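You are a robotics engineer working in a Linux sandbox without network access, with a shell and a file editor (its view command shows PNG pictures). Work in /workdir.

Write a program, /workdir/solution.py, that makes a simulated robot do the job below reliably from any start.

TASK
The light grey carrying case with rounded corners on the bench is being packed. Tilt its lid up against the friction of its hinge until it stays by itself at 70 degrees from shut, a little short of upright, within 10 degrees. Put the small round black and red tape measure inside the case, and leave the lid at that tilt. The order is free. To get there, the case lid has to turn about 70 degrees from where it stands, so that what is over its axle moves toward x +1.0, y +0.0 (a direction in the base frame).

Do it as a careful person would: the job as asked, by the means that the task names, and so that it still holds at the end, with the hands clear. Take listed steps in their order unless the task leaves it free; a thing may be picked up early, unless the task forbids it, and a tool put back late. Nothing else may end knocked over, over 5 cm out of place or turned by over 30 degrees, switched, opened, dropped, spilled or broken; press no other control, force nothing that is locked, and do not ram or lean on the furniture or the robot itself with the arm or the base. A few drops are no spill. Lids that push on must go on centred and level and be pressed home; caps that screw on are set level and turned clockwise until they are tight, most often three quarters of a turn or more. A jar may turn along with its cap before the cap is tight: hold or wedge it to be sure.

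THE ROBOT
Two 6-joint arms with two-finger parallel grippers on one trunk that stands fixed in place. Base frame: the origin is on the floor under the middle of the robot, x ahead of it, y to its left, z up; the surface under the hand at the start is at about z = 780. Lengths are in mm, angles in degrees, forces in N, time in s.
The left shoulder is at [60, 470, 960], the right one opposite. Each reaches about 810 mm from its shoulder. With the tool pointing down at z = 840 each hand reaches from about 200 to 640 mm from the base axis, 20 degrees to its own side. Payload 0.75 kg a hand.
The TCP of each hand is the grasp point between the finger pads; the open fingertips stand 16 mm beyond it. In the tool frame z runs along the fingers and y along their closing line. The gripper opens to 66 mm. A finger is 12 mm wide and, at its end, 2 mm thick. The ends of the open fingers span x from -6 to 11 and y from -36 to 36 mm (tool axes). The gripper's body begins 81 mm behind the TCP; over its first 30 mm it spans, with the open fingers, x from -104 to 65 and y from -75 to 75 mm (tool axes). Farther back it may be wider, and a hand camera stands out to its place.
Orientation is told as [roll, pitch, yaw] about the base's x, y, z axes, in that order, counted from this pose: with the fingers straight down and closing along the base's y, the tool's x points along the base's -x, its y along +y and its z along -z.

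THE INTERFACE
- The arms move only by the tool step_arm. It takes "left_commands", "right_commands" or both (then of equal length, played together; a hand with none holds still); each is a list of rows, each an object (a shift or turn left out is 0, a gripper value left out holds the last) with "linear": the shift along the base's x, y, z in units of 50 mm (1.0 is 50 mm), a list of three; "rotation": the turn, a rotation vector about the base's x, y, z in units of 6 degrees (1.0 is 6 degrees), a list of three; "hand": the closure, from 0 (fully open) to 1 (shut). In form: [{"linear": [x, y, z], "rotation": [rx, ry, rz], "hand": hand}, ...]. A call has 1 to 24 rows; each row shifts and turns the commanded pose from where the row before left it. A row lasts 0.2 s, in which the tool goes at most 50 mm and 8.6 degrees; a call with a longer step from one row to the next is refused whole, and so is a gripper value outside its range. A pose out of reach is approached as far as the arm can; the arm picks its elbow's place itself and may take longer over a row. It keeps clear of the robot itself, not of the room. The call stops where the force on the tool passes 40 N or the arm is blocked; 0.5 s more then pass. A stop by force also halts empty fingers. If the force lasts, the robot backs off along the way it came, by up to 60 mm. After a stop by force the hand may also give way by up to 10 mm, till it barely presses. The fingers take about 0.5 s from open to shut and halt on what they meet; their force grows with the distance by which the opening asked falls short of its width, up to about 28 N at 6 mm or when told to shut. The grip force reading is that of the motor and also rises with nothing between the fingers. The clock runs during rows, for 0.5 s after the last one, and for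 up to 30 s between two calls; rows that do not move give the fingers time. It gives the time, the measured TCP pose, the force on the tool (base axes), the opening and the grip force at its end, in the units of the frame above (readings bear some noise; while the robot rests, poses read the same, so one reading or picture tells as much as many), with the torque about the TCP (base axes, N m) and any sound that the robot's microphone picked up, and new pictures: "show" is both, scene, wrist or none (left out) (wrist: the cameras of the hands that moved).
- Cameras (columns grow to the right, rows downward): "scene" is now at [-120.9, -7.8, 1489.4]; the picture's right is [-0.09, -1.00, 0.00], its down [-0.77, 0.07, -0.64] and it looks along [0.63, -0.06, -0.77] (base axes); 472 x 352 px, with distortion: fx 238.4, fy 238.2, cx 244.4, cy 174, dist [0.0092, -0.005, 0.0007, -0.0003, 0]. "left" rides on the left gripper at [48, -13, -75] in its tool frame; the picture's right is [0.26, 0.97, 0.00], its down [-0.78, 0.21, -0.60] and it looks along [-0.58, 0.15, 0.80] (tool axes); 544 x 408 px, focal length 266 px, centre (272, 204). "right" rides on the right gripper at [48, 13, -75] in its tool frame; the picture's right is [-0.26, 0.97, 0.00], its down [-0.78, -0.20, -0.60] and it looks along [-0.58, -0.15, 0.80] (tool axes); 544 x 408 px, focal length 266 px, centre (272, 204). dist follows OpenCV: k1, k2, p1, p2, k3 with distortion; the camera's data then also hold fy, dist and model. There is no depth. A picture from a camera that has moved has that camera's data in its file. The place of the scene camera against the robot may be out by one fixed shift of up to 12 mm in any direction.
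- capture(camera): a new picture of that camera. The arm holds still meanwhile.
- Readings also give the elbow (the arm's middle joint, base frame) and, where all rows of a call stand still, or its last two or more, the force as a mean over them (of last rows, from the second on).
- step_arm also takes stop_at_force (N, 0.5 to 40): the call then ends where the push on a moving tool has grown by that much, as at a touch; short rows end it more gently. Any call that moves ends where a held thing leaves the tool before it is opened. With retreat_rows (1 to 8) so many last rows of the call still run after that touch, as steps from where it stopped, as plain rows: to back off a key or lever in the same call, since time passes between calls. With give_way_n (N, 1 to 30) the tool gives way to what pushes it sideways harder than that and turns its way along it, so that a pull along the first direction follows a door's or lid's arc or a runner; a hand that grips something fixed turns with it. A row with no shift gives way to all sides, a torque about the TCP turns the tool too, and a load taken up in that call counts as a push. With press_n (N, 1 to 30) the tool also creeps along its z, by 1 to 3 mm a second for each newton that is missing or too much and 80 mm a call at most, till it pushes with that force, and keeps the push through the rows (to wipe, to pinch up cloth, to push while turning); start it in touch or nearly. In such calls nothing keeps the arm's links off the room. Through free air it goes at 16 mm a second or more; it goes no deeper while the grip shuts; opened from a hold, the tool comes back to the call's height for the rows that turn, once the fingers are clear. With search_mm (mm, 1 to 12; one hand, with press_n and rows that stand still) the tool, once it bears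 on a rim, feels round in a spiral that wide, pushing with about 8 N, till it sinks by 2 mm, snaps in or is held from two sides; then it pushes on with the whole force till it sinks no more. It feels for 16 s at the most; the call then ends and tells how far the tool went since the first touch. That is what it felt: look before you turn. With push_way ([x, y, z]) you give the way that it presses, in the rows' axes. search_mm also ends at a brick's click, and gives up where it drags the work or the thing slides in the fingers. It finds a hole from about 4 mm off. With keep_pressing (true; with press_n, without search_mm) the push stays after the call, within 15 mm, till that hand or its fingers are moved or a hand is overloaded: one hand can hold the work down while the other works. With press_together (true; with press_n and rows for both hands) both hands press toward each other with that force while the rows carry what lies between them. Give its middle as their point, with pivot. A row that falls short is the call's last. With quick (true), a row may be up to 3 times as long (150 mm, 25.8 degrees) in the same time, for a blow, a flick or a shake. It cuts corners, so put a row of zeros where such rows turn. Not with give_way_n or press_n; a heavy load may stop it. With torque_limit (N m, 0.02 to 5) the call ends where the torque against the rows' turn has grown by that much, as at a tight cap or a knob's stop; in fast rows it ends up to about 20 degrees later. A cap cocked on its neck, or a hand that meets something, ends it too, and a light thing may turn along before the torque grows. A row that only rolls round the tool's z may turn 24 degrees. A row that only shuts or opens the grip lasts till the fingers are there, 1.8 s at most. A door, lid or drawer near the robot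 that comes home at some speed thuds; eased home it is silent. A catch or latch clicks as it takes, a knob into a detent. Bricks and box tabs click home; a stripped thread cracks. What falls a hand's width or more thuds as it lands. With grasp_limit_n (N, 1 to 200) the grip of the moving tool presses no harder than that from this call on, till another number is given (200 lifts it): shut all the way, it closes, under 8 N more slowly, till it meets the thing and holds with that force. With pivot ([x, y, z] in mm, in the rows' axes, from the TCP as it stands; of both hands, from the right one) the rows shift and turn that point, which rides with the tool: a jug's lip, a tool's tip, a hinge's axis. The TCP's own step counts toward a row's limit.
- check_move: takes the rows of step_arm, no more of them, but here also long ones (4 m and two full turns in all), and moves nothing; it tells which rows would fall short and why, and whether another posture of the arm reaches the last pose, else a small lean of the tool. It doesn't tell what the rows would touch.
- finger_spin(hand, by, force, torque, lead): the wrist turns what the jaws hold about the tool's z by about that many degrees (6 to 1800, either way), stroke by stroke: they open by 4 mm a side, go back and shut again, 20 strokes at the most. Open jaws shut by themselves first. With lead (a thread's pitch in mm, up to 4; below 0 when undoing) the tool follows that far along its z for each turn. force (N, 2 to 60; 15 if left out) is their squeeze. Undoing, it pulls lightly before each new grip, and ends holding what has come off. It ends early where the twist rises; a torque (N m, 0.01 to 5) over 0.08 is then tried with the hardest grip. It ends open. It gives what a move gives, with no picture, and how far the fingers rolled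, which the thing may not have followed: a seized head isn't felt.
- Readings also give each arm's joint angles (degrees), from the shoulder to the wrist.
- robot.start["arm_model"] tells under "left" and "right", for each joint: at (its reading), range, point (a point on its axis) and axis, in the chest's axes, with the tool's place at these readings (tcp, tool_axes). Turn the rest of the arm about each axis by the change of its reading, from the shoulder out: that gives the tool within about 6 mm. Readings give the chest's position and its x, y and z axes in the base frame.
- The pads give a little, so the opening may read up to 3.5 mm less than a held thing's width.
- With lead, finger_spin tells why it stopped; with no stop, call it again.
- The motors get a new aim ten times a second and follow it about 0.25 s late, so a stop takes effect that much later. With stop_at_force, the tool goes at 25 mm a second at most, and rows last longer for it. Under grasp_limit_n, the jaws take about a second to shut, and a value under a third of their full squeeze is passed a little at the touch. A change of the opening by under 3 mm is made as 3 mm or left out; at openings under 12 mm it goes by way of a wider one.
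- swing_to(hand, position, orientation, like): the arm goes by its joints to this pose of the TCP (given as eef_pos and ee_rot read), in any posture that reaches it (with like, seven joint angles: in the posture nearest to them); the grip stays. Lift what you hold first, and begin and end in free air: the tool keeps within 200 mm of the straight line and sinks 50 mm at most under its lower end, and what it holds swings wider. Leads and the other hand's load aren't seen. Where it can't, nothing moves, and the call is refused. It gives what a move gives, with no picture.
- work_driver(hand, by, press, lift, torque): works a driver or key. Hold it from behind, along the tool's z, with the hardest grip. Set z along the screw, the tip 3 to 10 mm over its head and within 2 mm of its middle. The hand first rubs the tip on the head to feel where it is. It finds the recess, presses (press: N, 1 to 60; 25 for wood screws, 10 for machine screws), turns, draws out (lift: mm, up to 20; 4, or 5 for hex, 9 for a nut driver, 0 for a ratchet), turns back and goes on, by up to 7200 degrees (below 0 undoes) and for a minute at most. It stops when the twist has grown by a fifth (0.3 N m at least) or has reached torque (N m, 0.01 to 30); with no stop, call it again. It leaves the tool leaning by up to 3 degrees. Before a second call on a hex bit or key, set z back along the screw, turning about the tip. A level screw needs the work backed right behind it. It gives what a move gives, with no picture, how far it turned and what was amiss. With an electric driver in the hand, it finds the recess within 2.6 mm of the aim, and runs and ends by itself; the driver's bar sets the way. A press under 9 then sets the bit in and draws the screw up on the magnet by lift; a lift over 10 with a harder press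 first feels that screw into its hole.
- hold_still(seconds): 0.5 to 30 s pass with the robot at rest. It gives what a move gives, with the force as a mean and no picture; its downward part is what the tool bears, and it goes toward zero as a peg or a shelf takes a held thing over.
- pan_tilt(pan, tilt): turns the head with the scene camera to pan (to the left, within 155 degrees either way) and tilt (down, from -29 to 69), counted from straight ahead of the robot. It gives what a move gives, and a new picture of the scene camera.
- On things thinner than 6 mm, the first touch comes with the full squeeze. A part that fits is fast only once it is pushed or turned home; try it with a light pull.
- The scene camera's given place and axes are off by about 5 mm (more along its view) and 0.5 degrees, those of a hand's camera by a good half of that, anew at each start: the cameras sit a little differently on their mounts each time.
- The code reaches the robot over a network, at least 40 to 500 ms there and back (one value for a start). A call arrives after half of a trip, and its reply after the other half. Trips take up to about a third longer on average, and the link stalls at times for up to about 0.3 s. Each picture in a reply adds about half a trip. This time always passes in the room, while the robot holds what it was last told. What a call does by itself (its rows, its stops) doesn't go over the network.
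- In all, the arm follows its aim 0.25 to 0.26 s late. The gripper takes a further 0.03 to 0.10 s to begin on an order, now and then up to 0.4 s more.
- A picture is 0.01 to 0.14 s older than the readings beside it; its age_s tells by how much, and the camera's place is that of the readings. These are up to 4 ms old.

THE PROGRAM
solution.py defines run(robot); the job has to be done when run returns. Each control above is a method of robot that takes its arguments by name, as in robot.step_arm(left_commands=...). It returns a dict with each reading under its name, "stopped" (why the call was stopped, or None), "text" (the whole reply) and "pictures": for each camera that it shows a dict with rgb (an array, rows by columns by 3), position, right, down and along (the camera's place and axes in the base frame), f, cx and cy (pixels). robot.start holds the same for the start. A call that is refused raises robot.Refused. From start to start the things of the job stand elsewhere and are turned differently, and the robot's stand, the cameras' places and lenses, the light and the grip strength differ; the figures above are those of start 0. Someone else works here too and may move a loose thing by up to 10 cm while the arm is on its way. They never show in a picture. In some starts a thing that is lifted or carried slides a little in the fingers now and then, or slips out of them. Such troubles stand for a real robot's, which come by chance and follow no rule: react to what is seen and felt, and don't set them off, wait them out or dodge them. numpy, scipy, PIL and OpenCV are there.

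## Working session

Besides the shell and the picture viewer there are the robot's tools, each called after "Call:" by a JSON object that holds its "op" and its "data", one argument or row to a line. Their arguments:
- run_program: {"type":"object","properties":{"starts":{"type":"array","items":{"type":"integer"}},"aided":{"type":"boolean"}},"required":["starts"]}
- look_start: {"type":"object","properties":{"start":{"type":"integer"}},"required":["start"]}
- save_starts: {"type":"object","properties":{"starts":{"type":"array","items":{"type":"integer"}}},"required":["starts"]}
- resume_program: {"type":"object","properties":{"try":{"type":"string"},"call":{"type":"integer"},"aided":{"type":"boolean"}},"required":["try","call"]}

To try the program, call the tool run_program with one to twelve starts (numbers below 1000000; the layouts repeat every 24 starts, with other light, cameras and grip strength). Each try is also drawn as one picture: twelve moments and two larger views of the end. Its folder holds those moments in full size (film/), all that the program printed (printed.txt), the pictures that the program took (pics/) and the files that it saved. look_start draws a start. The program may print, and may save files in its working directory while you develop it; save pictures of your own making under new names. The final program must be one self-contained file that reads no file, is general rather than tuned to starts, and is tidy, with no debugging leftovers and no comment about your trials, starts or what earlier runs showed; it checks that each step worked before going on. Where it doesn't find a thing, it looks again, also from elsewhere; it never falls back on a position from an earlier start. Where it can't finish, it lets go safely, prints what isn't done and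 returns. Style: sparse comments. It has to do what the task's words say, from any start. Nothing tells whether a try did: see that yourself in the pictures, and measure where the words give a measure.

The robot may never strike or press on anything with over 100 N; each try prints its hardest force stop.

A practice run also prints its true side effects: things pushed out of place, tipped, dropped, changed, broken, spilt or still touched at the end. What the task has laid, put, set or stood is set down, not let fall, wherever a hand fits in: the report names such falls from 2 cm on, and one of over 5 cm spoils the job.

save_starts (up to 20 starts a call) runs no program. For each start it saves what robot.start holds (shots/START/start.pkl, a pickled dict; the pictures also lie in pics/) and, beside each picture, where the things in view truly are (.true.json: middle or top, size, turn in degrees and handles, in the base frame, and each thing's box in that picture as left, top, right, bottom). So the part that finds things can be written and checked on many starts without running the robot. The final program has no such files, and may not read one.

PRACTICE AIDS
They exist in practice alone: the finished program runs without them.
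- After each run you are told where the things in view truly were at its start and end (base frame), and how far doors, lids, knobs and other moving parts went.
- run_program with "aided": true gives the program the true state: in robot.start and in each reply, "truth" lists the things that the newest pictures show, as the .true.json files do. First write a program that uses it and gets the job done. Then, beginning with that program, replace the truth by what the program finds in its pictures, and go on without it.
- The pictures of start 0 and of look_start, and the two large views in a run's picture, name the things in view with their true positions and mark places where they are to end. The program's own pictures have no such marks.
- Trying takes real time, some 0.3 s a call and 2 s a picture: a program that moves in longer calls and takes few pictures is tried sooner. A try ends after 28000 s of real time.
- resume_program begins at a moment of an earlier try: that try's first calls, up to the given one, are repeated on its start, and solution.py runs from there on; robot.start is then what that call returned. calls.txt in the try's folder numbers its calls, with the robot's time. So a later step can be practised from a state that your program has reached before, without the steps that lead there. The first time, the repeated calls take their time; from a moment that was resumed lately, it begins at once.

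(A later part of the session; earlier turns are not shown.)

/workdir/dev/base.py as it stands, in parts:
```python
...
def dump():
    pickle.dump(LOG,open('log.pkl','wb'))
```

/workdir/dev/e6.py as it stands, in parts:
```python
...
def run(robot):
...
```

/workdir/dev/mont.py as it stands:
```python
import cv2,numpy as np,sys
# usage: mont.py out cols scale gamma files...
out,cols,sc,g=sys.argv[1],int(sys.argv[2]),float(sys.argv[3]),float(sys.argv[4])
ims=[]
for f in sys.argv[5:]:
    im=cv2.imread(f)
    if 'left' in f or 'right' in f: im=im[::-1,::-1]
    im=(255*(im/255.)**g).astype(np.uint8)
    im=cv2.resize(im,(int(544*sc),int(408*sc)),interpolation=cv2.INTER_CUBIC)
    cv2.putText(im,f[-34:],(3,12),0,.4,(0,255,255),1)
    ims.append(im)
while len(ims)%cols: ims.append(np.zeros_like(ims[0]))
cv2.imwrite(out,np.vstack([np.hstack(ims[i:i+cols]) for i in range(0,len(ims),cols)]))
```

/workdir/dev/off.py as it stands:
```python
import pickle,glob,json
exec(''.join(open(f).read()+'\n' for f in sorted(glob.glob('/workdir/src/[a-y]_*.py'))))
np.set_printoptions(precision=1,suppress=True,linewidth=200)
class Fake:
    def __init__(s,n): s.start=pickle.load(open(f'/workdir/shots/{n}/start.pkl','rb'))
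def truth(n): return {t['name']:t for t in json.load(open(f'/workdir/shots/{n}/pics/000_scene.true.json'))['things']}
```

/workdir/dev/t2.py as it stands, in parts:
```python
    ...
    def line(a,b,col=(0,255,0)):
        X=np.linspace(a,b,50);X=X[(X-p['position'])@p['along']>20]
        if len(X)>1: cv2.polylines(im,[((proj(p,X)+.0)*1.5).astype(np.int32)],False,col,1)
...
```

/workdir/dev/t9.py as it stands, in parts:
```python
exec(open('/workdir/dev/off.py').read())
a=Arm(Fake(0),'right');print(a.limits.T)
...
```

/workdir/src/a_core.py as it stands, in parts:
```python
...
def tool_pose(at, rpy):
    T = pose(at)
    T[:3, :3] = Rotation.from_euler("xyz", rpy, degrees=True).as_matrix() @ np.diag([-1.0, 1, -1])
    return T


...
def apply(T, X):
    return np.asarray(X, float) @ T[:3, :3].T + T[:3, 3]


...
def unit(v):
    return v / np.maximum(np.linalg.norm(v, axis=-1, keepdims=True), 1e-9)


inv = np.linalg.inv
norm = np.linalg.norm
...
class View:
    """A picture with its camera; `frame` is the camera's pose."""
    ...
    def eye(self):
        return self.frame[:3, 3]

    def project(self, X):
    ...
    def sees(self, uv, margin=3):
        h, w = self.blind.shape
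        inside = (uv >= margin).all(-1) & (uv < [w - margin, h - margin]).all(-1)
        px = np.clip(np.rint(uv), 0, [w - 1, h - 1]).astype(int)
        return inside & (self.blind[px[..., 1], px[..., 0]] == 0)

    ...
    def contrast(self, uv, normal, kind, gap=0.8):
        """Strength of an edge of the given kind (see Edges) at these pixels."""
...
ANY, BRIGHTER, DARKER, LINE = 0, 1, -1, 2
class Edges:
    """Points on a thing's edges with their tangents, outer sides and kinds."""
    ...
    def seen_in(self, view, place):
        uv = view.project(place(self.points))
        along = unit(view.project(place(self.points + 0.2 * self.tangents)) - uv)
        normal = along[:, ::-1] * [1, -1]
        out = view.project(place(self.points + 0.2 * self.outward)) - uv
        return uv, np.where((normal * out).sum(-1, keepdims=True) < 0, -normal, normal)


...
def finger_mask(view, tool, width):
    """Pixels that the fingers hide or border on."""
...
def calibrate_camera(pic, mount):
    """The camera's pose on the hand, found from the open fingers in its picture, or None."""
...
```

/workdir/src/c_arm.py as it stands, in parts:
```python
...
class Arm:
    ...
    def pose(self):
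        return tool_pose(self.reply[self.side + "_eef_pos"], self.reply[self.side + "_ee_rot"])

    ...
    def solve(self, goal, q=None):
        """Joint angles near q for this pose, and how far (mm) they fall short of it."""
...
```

Call:
{"op": "run_program", "data": {
  "starts": [0],
  "aided": true
}}

```text
start 0: the program ran to its end; ended at 48 s after 35 calls; force stops 0; side effects: none; picture: runs/008_start0/film.png
truly, at the start (base frame, mm): case lid middle [492.0, -90.0, 894.0], turned to -0.0 degrees (shut 0.0, open 105.0); tape measure middle [337.0, 144.0, 795.0], turned -155.0 degrees; regulator lead middle [370.0, 407.0, 782.0]; receiver module middle [371.0, 368.0, 784.0], turned 120.0 degrees; antistatic bag middle [431.0, 540.0, 786.0], turned 180.0 degrees; antistatic bag middle [460.0, 497.0, 788.0], turned 180.0 degrees; grey carrying case middle [483.0, -90.0, 824.0], turned 0.0 degrees; voltage regulator middle [447.0, 376.0, 784.0], turned 160.0 degrees; receiver lead middle [365.0, 302.0, 782.0]
truly, at the end (base frame, mm): case lid middle [492.0, -90.0, 894.0], turned to -0.0 degrees (shut 0.0, open 105.0); tape measure middle [337.0, 144.0, 795.0], turned -155.0 degrees; grey carrying case middle [483.0, -90.0, 824.0], turned 0.0 degrees; battery strap middle [338.0, 196.0, 781.0], its own corners [[381.0, 177.0, 781.0], [306.0, 229.0, 781.0], [296.0, 217.0, 779.0], [371.0, 165.0, 781.0]], 100% lying open; short ruler middle [504.0, 134.0, 781.0], turned -166.0 degrees; rubber bung middle [479.0, 182.0, 784.0], turned 180.0 degrees; silver hex driver middle [462.0, 234.0, 790.0], turned -14.0 degrees; receiver lead middle [365.0, 302.0, 782.0]; three-way socket wrench middle [439.0, 316.0, 788.0],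 turned 112.0 degrees; servo lead middle [473.0, 303.0, 782.0]; receiver module middle [371.0, 368.0, 784.0], turned 120.0 degrees; voltage regulator middle [447.0, 376.0, 784.0], turned 160.0 degrees
truly, parts that move: case lid turns from 0 (shut) to 105 (open) degrees: -0 at the start, -0 to -0 on the way, -0 at the end
.4, 93.0]  
  #8 capture {'camera': 'right'}
  #9 step_arm t 13.0 right [281.6, -194.6, 915.1] [1.5, -50.3, 24.1] F [3.1, 13.8, -3.7] w 65.9 0.1 q [68.1, -7.0, 144.8, -89.2, 31.0, 120.3]  
  #10 capture {'camera': 'right'}
  #11 step_arm t 15.8 right [280.8, -37.1, 895.8] [-1.8, -50.6, 11.2] F [-1.0, -16.3, 1.7] w 65.9 0.1 q [80.5, 24.5, 103.6, -64.5, 54.2, 111.6]  
  #12 capture {'camera': 'right'}
  #13 step_arm t 17.8 right [280.6, -91.7, 889.5] [1.7, -60.3, 8.2] F [3.1, 13.9, -6.6] w 65.9 0.2 q [81.8, 20.5, 120.0, -82.7, 56.2, 134.3]  
  #14 capture {'camera': 'right'}
  #15 step_arm t 19.8 right [321.2, -91.4, 870.8] [-0.1, -60.0, 9.8] F [-6.2, -11.6, 4.9] w 65.9 0.0 q [75.4, 24.4, 118.1, -88.3, 52.1, 135.2]  
  #16 capture {'camera': 'right'}
  #17 step_arm t 21.5 right [345.6, -92.8, 867.1] [0.1, -60.1, 10.1] F [-6.4, -11.5, 4.0] w 65.9 0.0 q [71.6, 25.6, 117.1, -92.0, 49.6, 135.6]  
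  #18 capture {'camera': 'right'}
  #19 step_arm t 23.8 right [332.4, -186.5, 873.8] [1.4, -55.4, 8.8] F [3.4, 12.0, -7.8] w 65.9 0.0 q [66.4, 11.6, 136.6, -97.6, 43.5, 141.4]  
  #20 capture {'camera': 'right'}
  #21 step_arm t 26.6 right [326.7, -16.6, 864.2] [-0.7, -54.9, 10.4] F [-2.9, -15.1, 4.1] w 65.9 0.1 q [76.1, 33.3, 98.2, -73.9, 51.3, 117.7]  
  #22 capture {'camera': 'right'}
  #23 step_arm t 28.8 right [311.7, -91.1, 868.6] [-1.1, -59.8, 10.6] F [4.0, 13.2, -7.8] w 65.9 0.0 q [76.9, 24.6, 118.2, -87.0, 53.1, 135.0]  
  #24 capture {'camera': 'right'}
  #25 step_arm t 31.7 right [272.1, -192.3, 1018.7] [1.4, -40.6, 19.7] F [-0.9, 0.3, -9.9] w 65.9 0.1 q [68.3, -18.4, 126.5, -38.9, 48.5, 68.3]  
  #26 step_arm t 34.8 right [286.9, -419.8, 1121.8] [0.8, -0.1, 19.5] F [-10.0, -0.5, -11.7] w 65.9 0.0 q [11.7, -22.8, 100.9, 0.8, 101.9, -7.7]  
  #27 capture {'camera': 'scene'}
  #28 step_arm t 38.5 left [329.4, 200.6, 1044.8] [0.1, 1.0, -44.8] F [-8.8, 10.7, -4.8] w 65.9 0.0 q [45.0, 4.9, 87.0, -0.1, 89.2, 0.2]  
  #29 capture {'camera': 'left'}
  #30 step_arm t 41.5 left [438.4, 202.3, 946.7] [-0.4, -15.3, -79.8] F [-11.3, 5.9, 0.5] w 65.9 0.0 q [30.2, 16.6, 91.1, 13.2, 63.2, -54.7]  
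  #31 capture {'camera': 'left'}
  #32 step_arm t 44.4 left [324.7, 132.9, 914.0] [0.6, -19.3, -45.2] F [10.0, -11.3, -2.3] w 65.9 0.0 q [53.4, 8.2, 111.0, -4.9, 42.0, 11.3]  
  #33 capture {'camera': 'left'}
  #34 step_arm t 47.1 left [331.6, 19.9, 1016.1] [0.3, -9.6, -30.5] F [-10.4, 21.0, -8.4] w 65.9 0.1 q [60.8, 29.1, 57.1, -5.1, 85.7, 30.3]  
  #35 capture {'camera': 'left'}
```

```bash
cd /workdir; python3 dev/mont.py dev/m0.png 4 0.9 0.7 $(ls runs/008_start0/pics/*.png | grep -v 000_ | grep -v scene)
```

```text
(no output)
```

View /workdir/dev/m0.png

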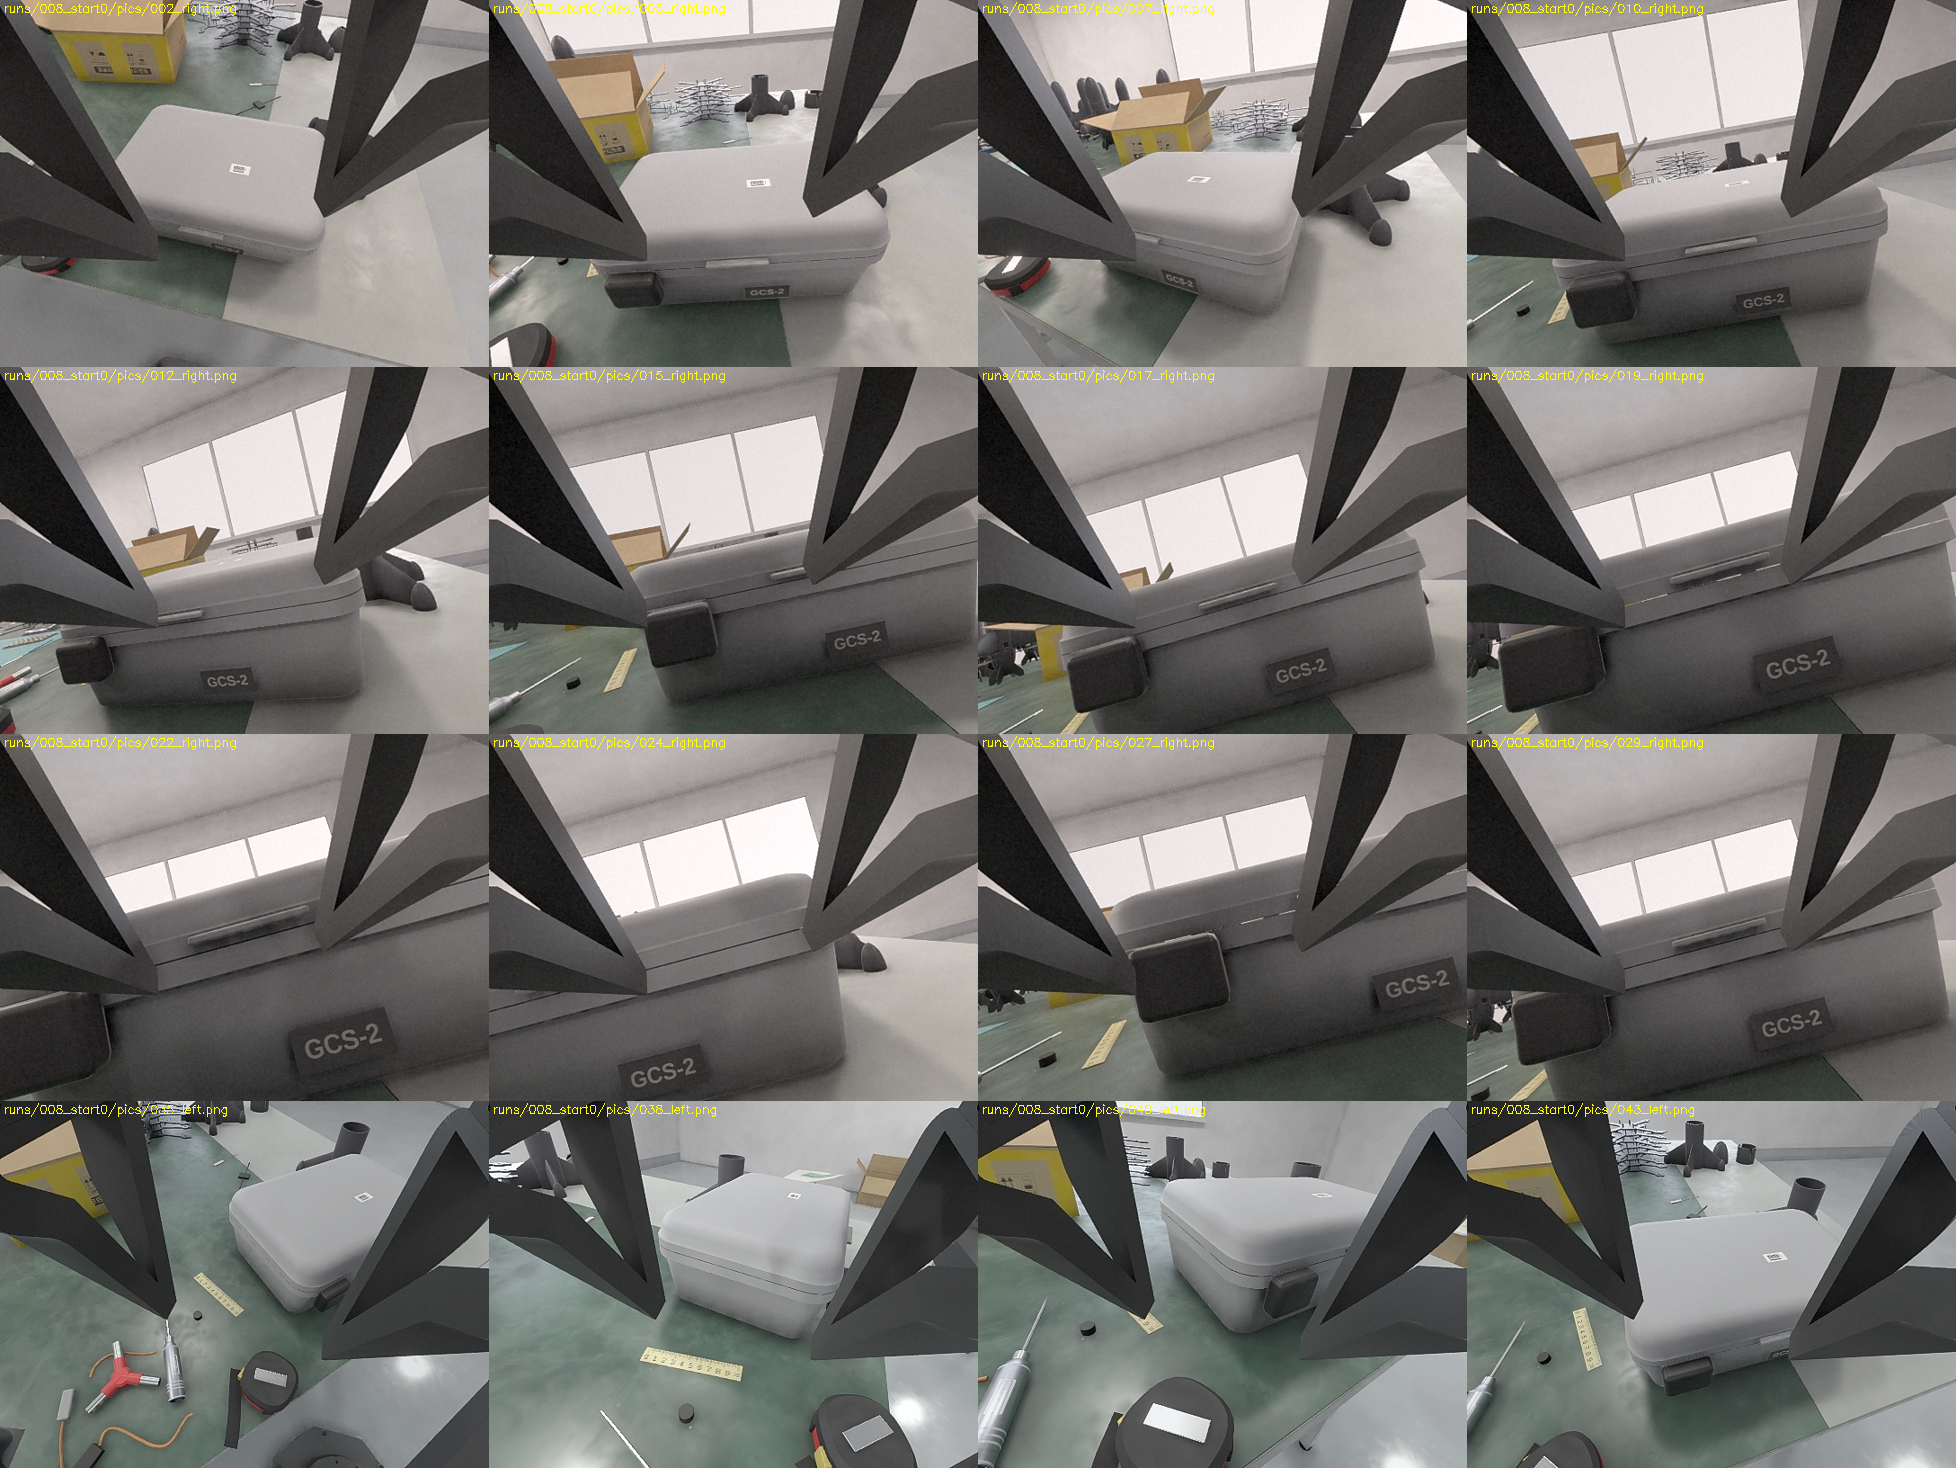

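```bash
cd /workdir; cat >> dev/off.py <<'EOF'
def views(run):
    """(side, View, tool pose, truth, reply) for each picture of a logged run."""
    L=pickle.load(open(f'/workdir/runs/{run}/log.pkl','rb'));st=L[0][1];out=[];last=st;mount={};T={}
    for s in('left','right'):
        m=inv(tool_pose(st[s+'_eef_pos'],st[s+'_ee_rot']))@View(st['pictures'][s]).frame
        c=calibrate_camera(st['pictures'][s],m);mount[s]=m if c is None else c
    for k,(tag,r) in enumerate(L):
        if 'left_eef_pos' in r: last=r
        for t in r.get('truth') or []: T={**T,t['name']:t}
        for c,p in (r.get('pictures') or {}).items():
            if c=='scene': out.append((c,View(p),None,T,k));continue
            P=tool_pose(last[c+'_eef_pos'],last[c+'_ee_rot']);v=View(p,P@mount[c]);v.blind=finger_mask(v,P,last[c+'_width'])
            out.append((c,v,P,T,k))
    return out
def gam(im,g=.6): return (255*(im/255.)**g).astype(np.uint8)
def plane(v,o,ex,ey,w,h,res):
    gx,gy=np.meshgrid(np.arange(-w/2,w/2,res),np.arange(-h/2,h/2,res))
    uv=v.project(np.array(o)+gx[...,None]*np.array(ex)+gy[...,None]*np.array(ey)).astype(np.float32)
    return cv2.remap(v.rgb,uv[...,0],uv[...,1],cv2.INTER_CUBIC)
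def show(v,uv=None,ok=None,s=2,g=.7,flip=True):
    im=cv2.resize(gam(v.rgb[...,::-1],g),None,fx=s,fy=s,interpolation=cv2.INTER_CUBIC)
    if uv is not None:
        for i,p in enumerate(uv):
            if np.abs(p).max()<2000: cv2.circle(im,tuple(int(16*((x+.5)*s-.5)) for x in p),int(16*.6*s),(0,255,0) if ok is None or ok[i] else (0,0,255),-1,cv2.LINE_AA,4)
    return im[::-1,::-1].copy() if flip else im
def sheet(ims,cols,f='/workdir/dev/m0.png'):
    h=max(i.shape[0] for i in ims);w=max(i.shape[1] for i in ims)
    ims=[cv2.copyMakeBorder(i,0,h-i.shape[0],0,w-i.shape[1],0) for i in ims]
    while len(ims)%cols: ims.append(np.zeros_like(ims[0]))
    cv2.imwrite(f,np.vstack([np.hstack(ims[i:i+cols]) for i in range(0,len(ims),cols)]))
EOF
cat > dev/t10.py <<'EOF'
exec(open('/workdir/dev/off.py').read())
V=[x for x in views('008_start0') if x[4]>0]
ims=[]
def grid(im,w,h,res):
    im=gam(im[...,::-1]).copy()
    for x in range(-w//2//20*20,w//2,20):
        p=int((x+w/2)/res);cv2.line(im,(p,0),(p,8),(0,255,255));cv2.putText(im,str(x),(p-10,20),0,.35,(0,255,255))
    for y in range(-h//2//20*20,h//2,20):
        p=int((y+h/2)/res);cv2.line(im,(0,p),(8,p),(0,255,255));cv2.putText(im,str(y),(10,p+4),0,.35,(0,255,255))
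    return im
for i in (3,6,7): ims.append(grid(plane(V[i][1],(385.5,-90,850),(0,-1,0),(0,0,-1),360,180,.4),360,180,.4))
ims.append(grid(plane(V[0][1],(492,-90,920),(0,-1,0),(-1,0,0),360,180,.4),360,180,.4))
ims.append(grid(plane(V[14][1],(492,64,850),(-1,0,0),(0,0,-1),360,180,.4),360,180,.4))
ims.append(grid(plane(V[16][1],(492,-90,920),(0,-1,0),(-1,0,0),360,180,.4),360,180,.4))
sheet(ims,2)
EOF
python3 dev/t10.py
```

```text
(no output)
```

View /workdir/dev/m0.png

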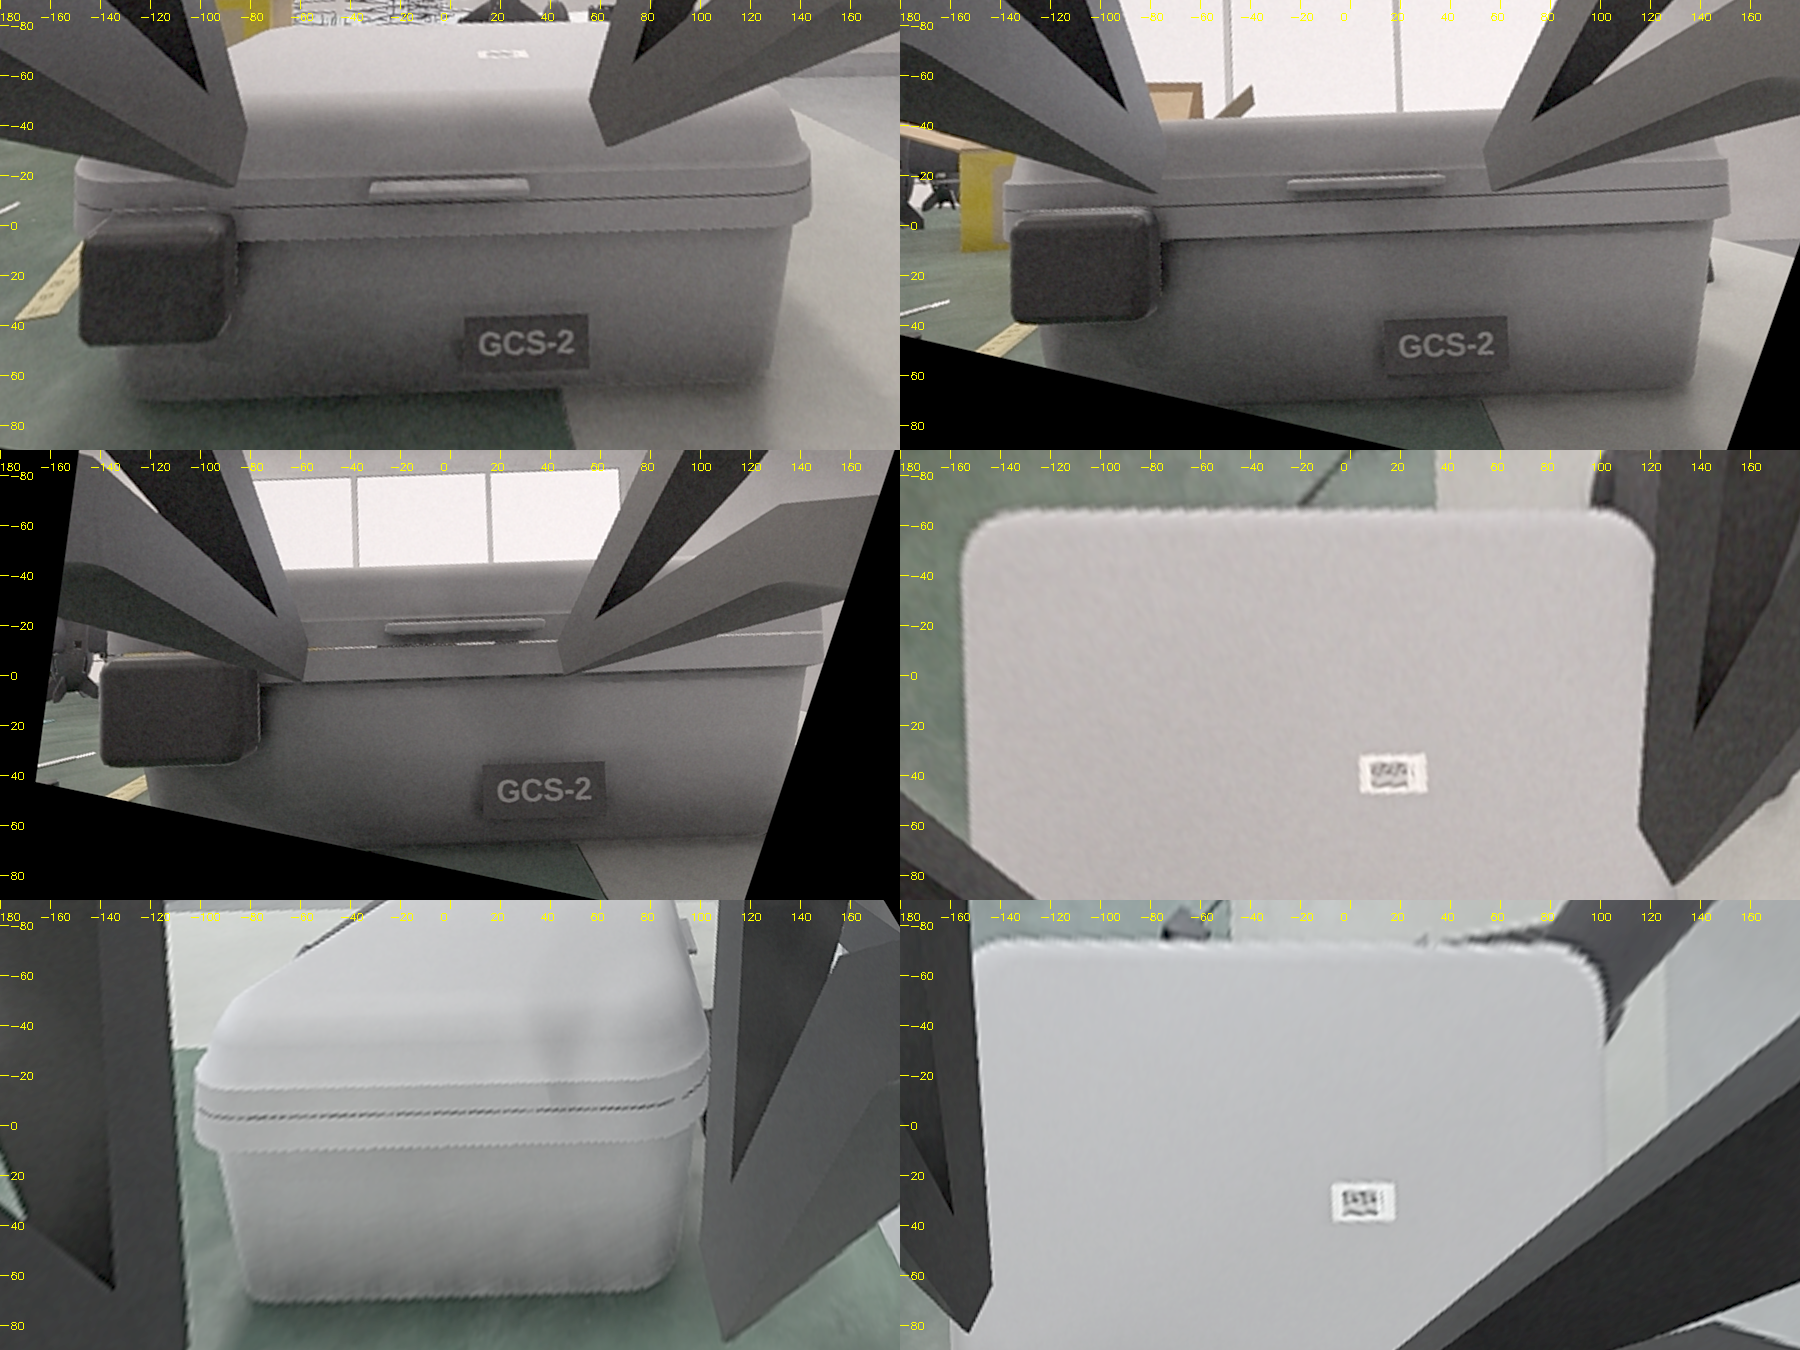

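```bash
cd /workdir; cat > dev/t11.py <<'EOF'
exec(open('/workdir/dev/off.py').read())
P0=dict(hx=106.5,hy=154.5,rb=32,zlo=72,seam=84,zhi=96,d0=7,d1=11,rf=6,d2=5,top=132,rt=25,rtz=25,
 ly=103,lz=52,lhy=29,lhz=21,lx=-124.5,lr=7,gy=-37,gz=19,ghy=26,ghz=11,gx=-99,bx=-30,by=-20,bhx=8,bhy=13,phy=32,pz=91.5,phz=2.5,px=-115,py=0)
def ring(hx,hy,r,z,n=6):
    t=np.linspace(0,np.pi/2,n);r=max(r,.5)
    return np.concatenate([np.c_[sx*(hx-r)+r*np.cos(t+k*np.pi/2),sy*(hy-r)+r*np.sin(t+k*np.pi/2),np.full(n,z)] for k,(sx,sy) in enumerate(((1,1),(-1,1),(-1,-1),(1,-1)))])
def shapes(p):
    R=lambda d,z: ring(p['hx']-d,p['hy']-d,p['rb']-d,z)
    A=np.radians([0,15,30,45,60,75,90])
    lid=np.concatenate([R(p['d2'],p['zhi'])]+[R(p['d2']+p['rt']*(1-np.cos(a)),p['top']-p['rtz']*(1-np.sin(a))) for a in A])
    band=np.concatenate([R(0,p['zlo']),R(0,p['zhi'])])
    body=np.concatenate([R(p['d0'],p['zlo'])]+[R(p['d1']+p['rf']*(1-np.cos(a)),p['rf']*(1-np.sin(a))) for a in A[::2]])
    L=lambda d,x: ring(p['lhy']-d,p['lhz']-d,p['lr']-d,x)[:,[2,0,1]]+[0,p['ly'],p['lz']]
    latch=np.concatenate([L(0,-100)]+[L(p['lr']*(1-np.cos(a)),p['lx']+p['lr']*(1-np.sin(a))) for a in A[::2]])
    Q=lambda x: ring(p['phy'],p['phz'],2,x,3)[:,[2,0,1]]+[0,p['py'],p['pz']]
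    lip=np.concatenate([Q(-p['hx']),Q(p['px']+1)])
    rect=lambda h1,h2: np.array([[1,1],[-1,1],[-1,-1],[1,-1]])*[h1,h2]
    label=np.c_[np.full(4,p['gx']),rect(p['ghy'],p['ghz'])+[p['gy'],p['gz']]]
    bar=np.c_[rect(p['bhx'],p['bhy'])+[p['bx'],p['by']],np.full(4,p['top'])]
    C=[lid,band,body,latch,lip,label,bar,R(0,p['seam']),R(0,p['zlo']),R(0,p['zhi'])]
    return np.concatenate(C),np.cumsum([0]+[len(c) for c in C])
def flat(X,v,T): return v.project(apply(T,X)).astype(np.float32)
def structure(p,v,T):
    """index pairs + weights so that the sample points follow the parameters"""
    X,o=shapes(p);uv=flat(X,v,T);eye=apply(inv(T),v.eye)
    hull=[o[k]+cv2.convexHull(uv[o[k]:o[k+1]],returnPoints=False)[:,0] for k in range(7)]
    S=[]
    def add(ids,part,kind,hide,test=None,step=5):
        for a,b in zip(ids,np.roll(ids,-1)):
            n=norm(uv[a]-uv[b])/step
            for t in (np.arange(min(int(n+.7),60))+.5)/max(min(int(n+.7),60),1):
                x=X[a]*(1-t)+X[b]*t;u=flat(x,v,T);tg=unit(X[b]-X[a])
                if any(cv2.pointPolygonTest(uv[hull[h]],(float(u[0]),float(u[1])),True)>-2 for h in hide): continue
                if test is None:
                    out=np.cross(tg,x-eye);out=unit(out)*np.sign(out@(x-X[o[part]:o[part+1]].mean(0)))
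                else:
                    nrm=np.cross(tg,[0,0,1])
                    if nrm@unit(eye-x)<.25: continue
                    out=np.array([0,0,test])
                S.append((a,b,t,part,kind,*tg,*out))
    add(hull[0],0,ANY,(1,3));add(hull[1],1,ANY,(0,2,3));add(hull[2],2,ANY,(1,3));add(hull[3],3,BRIGHTER,())
    if eye[0]<-130: add(hull[4],4,ANY,(3,));add(hull[5],5,BRIGHTER,(1,3),step=3)
    if eye[2]>170: add(hull[6],6,DARKER,(),step=2)
    add(np.arange(o[7],o[8]),7,LINE,(3,4),1);add(np.arange(o[8],o[9]),8,DARKER,(3,),-1);add(np.arange(o[9],o[10]),9,BRIGHTER,(3,4),1)
    return np.array(S)
def pts(p,S):
    X,_=shapes(p);return X[S[:,0].astype(int)]*(1-S[:,2:3])+X[S[:,1].astype(int)]*S[:,2:3]
def edges(p,S):
    e=Edges([(pts(p,S),S[:,5:8],S[:,8:11],0)]);e.kind=S[:,4];e.part=S[:,3];return e
if __name__=='__main__':
    V=[x[1] for x in views('008_start0') if x[4]>0 and x[0]!='scene']
    case=pose((492,-90,780));p=dict(P0);keys=list(p)
    fr=lambda x: case@pose((-100,0,80))@pose(x[:3],x[3:])@pose((100,0,-80))
    xs=[np.zeros(6) for v in V]
    for i,v in enumerate(V):
        e=edges(p,structure(p,v,case));g=np.arange(-14,14.1,2);sh=np.stack(np.meshgrid(g,g,g),-1).reshape(-1,3)
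        nm=e.seen_in(v,lambda X:apply(case,X))[1][::2];uv=v.project(apply(case,e.points[::2]+sh[:,None]))
        xs[i][:3]=sh[(np.sqrt(v.contrast(uv,nm,np.where(e.kind==LINE,0,e.kind)[::2],2.5))*v.sees(uv)).sum(1).argmax()]
    sig=np.array([8,8,8,1.5,1.5,1.5]);psig=np.array([.01 if k in('hy',) else 5 for k in keys]);p0=np.array([P0[k] for k in keys],float);pv=p0.copy()
    for reach in (10,8,8,6,6,4,4,3,3,2,2,1.5,1.5):
        p=dict(zip(keys,pv));N=len(keys)+6*len(V);H=np.zeros((N,N));b=np.zeros(N);ims=[];sh=[]
        for i,v in enumerate(V):
            T=fr(xs[i]);S=structure(p,v,T);e=edges(p,S);uv,nm=e.seen_in(v,lambda X:apply(T,X))
            off=np.arange(-reach,reach+.01,.25);pr=uv[:,None]+off[:,None]*nm[:,None];st=v.contrast(pr,nm[:,None],e.kind[:,None])
            pk=np.zeros_like(st);m=st[:,1:-1];pk[:,1:-1]=m*(m>=st[:,2:])*(m>=st[:,:-2])*(m>.04)
            best=(np.sqrt(pk)*np.exp(-.5*(off/reach)**2)*v.sees(pr)).argmax(1);ok=v.sees(uv)&(best>0);miss=-off[best]
            w=ok/(1+(miss/max(.4*reach,.5))**2)**2
            J=np.zeros((len(uv),N))
            for k in range(len(keys)):
                q=dict(p);q[keys[k]]+=.01;J[:,k]=((v.project(apply(T,pts(q,S)))-uv)*nm).sum(1)/.01
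            for k in range(6): J[:,len(keys)+6*i+k]=((v.project(apply(fr(xs[i]+.01*np.eye(6)[k]),e.points))-uv)*nm).sum(1)/.01
            H+=J.T@(w[:,None]*J);b+=J.T@(w*miss);good=ok&(abs(miss)<.9);ims.append(show(v,uv[v.sees(uv)],good[v.sees(uv)],1.2));sh.append(good.sum()/v.sees(uv).sum())
        s=np.r_[psig,np.tile(sig,len(V))];cur=np.r_[pv-p0,np.ravel(xs)]
        d=-np.linalg.solve(H+np.diag(s**-2.),b+cur/s**2);pv+=d[:len(keys)];xs=list(np.array(xs)+d[len(keys):].reshape(-1,6))
        print(reach,np.round(sh,2).tolist())
    print({k:round(float(x),1) for k,x in zip(keys,pv)});print(np.array(xs));pickle.dump(dict(zip(keys,pv)),open('/workdir/dev/case.pkl','wb'))
    sheet([ims[i] for i in (0,1,2,3,4,6,7,8,12,13,14,15)],3)
EOF
time python3 dev/t11.py
```

```text
10 [0.3, 0.24, 0.27, 0.14, 0.21, 0.13, 0.14, 0.1, 0.15, 0.1, 0.13, 0.16, 0.3, 0.25, 0.18, 0.21]
8 [0.45, 0.38, 0.5, 0.14, 0.34, 0.21, 0.22, 0.15, 0.19, 0.11, 0.16, 0.21, 0.63, 0.45, 0.54, 0.4]
8 [0.59, 0.43, 0.59, 0.14, 0.42, 0.33, 0.25, 0.19, 0.2, 0.24, 0.19, 0.23, 0.65, 0.55, 0.63, 0.43]
6 [0.62, 0.54, 0.65, 0.18, 0.49, 0.46, 0.37, 0.22, 0.29, 0.33, 0.25, 0.22, 0.72, 0.57, 0.64, 0.44]
6 [0.63, 0.58, 0.65, 0.22, 0.5, 0.47, 0.43, 0.23, 0.31, 0.35, 0.25, 0.23, 0.74, 0.59, 0.66, 0.48]
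4 [0.68, 0.6, 0.66, 0.3, 0.54, 0.52, 0.46, 0.24, 0.33, 0.35, 0.3, 0.27, 0.78, 0.58, 0.66, 0.5]
4 [0.66, 0.6, 0.67, 0.33, 0.54, 0.49, 0.51, 0.26, 0.35, 0.38, 0.31, 0.29, 0.77, 0.58, 0.65, 0.52]
3 [0.69, 0.6, 0.67, 0.34, 0.58, 0.55, 0.56, 0.27, 0.37, 0.39, 0.34, 0.3, 0.79, 0.58, 0.65, 0.57]
3 [0.7, 0.61, 0.67, 0.35, 0.56, 0.56, 0.57, 0.26, 0.39, 0.38, 0.35, 0.36, 0.79, 0.59, 0.67, 0.59]
2 [0.71, 0.61, 0.69, 0.37, 0.59, 0.55, 0.57, 0.27, 0.41, 0.4, 0.36, 0.39, 0.78, 0.58, 0.69, 0.61]
2 [0.71, 0.62, 0.67, 0.37, 0.6, 0.54, 0.57, 0.27, 0.43, 0.4, 0.36, 0.41, 0.78, 0.6, 0.67, 0.62]
1.5 [0.71, 0.62, 0.69, 0.38, 0.62, 0.56, 0.58, 0.27, 0.44, 0.4, 0.37, 0.4, 0.78, 0.6, 0.68, 0.63]
1.5 [0.7, 0.62, 0.7, 0.38, 0.62, 0.54, 0.57, 0.26, 0.48, 0.39, 0.37, 0.39, 0.77, 0.62, 0.68, 0.62]
{'hx': 105.7, 'hy': 154.5, 'rb': 31.1, 'zlo': 68.2, 'seam': 81.6, 'zhi': 92.5, 'd0': 5.5, 'd1': 12.5, 'rf': 0.8, 'd2': 6.2, 'top': 128.2, 'rt': 31.2, 'rtz': 22.1, 'ly': 101.7, 'lz': 56.1, 'lhy': 25.0, 'lhz': 19.2, 'lx': -123.1, 'lr': 2.4, 'gy': -33.4, 'gz': 16.2, 'ghy': 24.8, 'ghz': 10.9, 'gx': -96.8, 'bx': -26.8, 'by': -20.2, 'bhx': 8.1, 'bhy': 13.8, 'phy': 34.2, 'pz': 89.1, 'phz': 2.0, 'px': -112.3, 'py': 1.8}
[[-12.8  12.5  10.7   2.2   0.4   2.8]
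 [ -0.9  -2.4  -5.2   0.8  -0.    2.1]
 [ -4.1   4.3   8.4   0.9  -0.    1.5]
 [ -6.6   3.6  -9.4  -1.2   0.3   0.3]
 [ -1.2   3.   -2.6  -0.7   0.1   1.7]
 [  6.5   4.9  -1.5  -1.6   0.5  -0.5]
 [  3.7   0.9  -1.8  -1.9  -2.4   0.8]
 [  9.1   5.    0.9  -0.4  -0.5   1.5]
 [  6.6  -0.5   2.3  -1.6  -0.4  -1.7]
 [ 14.9 -12.3  -4.4  -1.7   5.   -0.1]
 [ -2.6  -1.2  -9.6  -0.9  -3.3   0.5]
 [ -2.4   0.1  -9.6  -1.8  -1.8  -1.5]
 [ 13.5  13.5  -9.1   2.3  -1.1   2.4]
 [  4.6   8.6  -2.4   1.8   1.9  -0.7]
 [  8.5   3.2  -5.3   1.9   0.3   0.8]
 [  6.3  11.5   2.4   1.1  -1.    1.5]]
real	0m34.212s
user	0m55.000s
sys	0m0.461s
```

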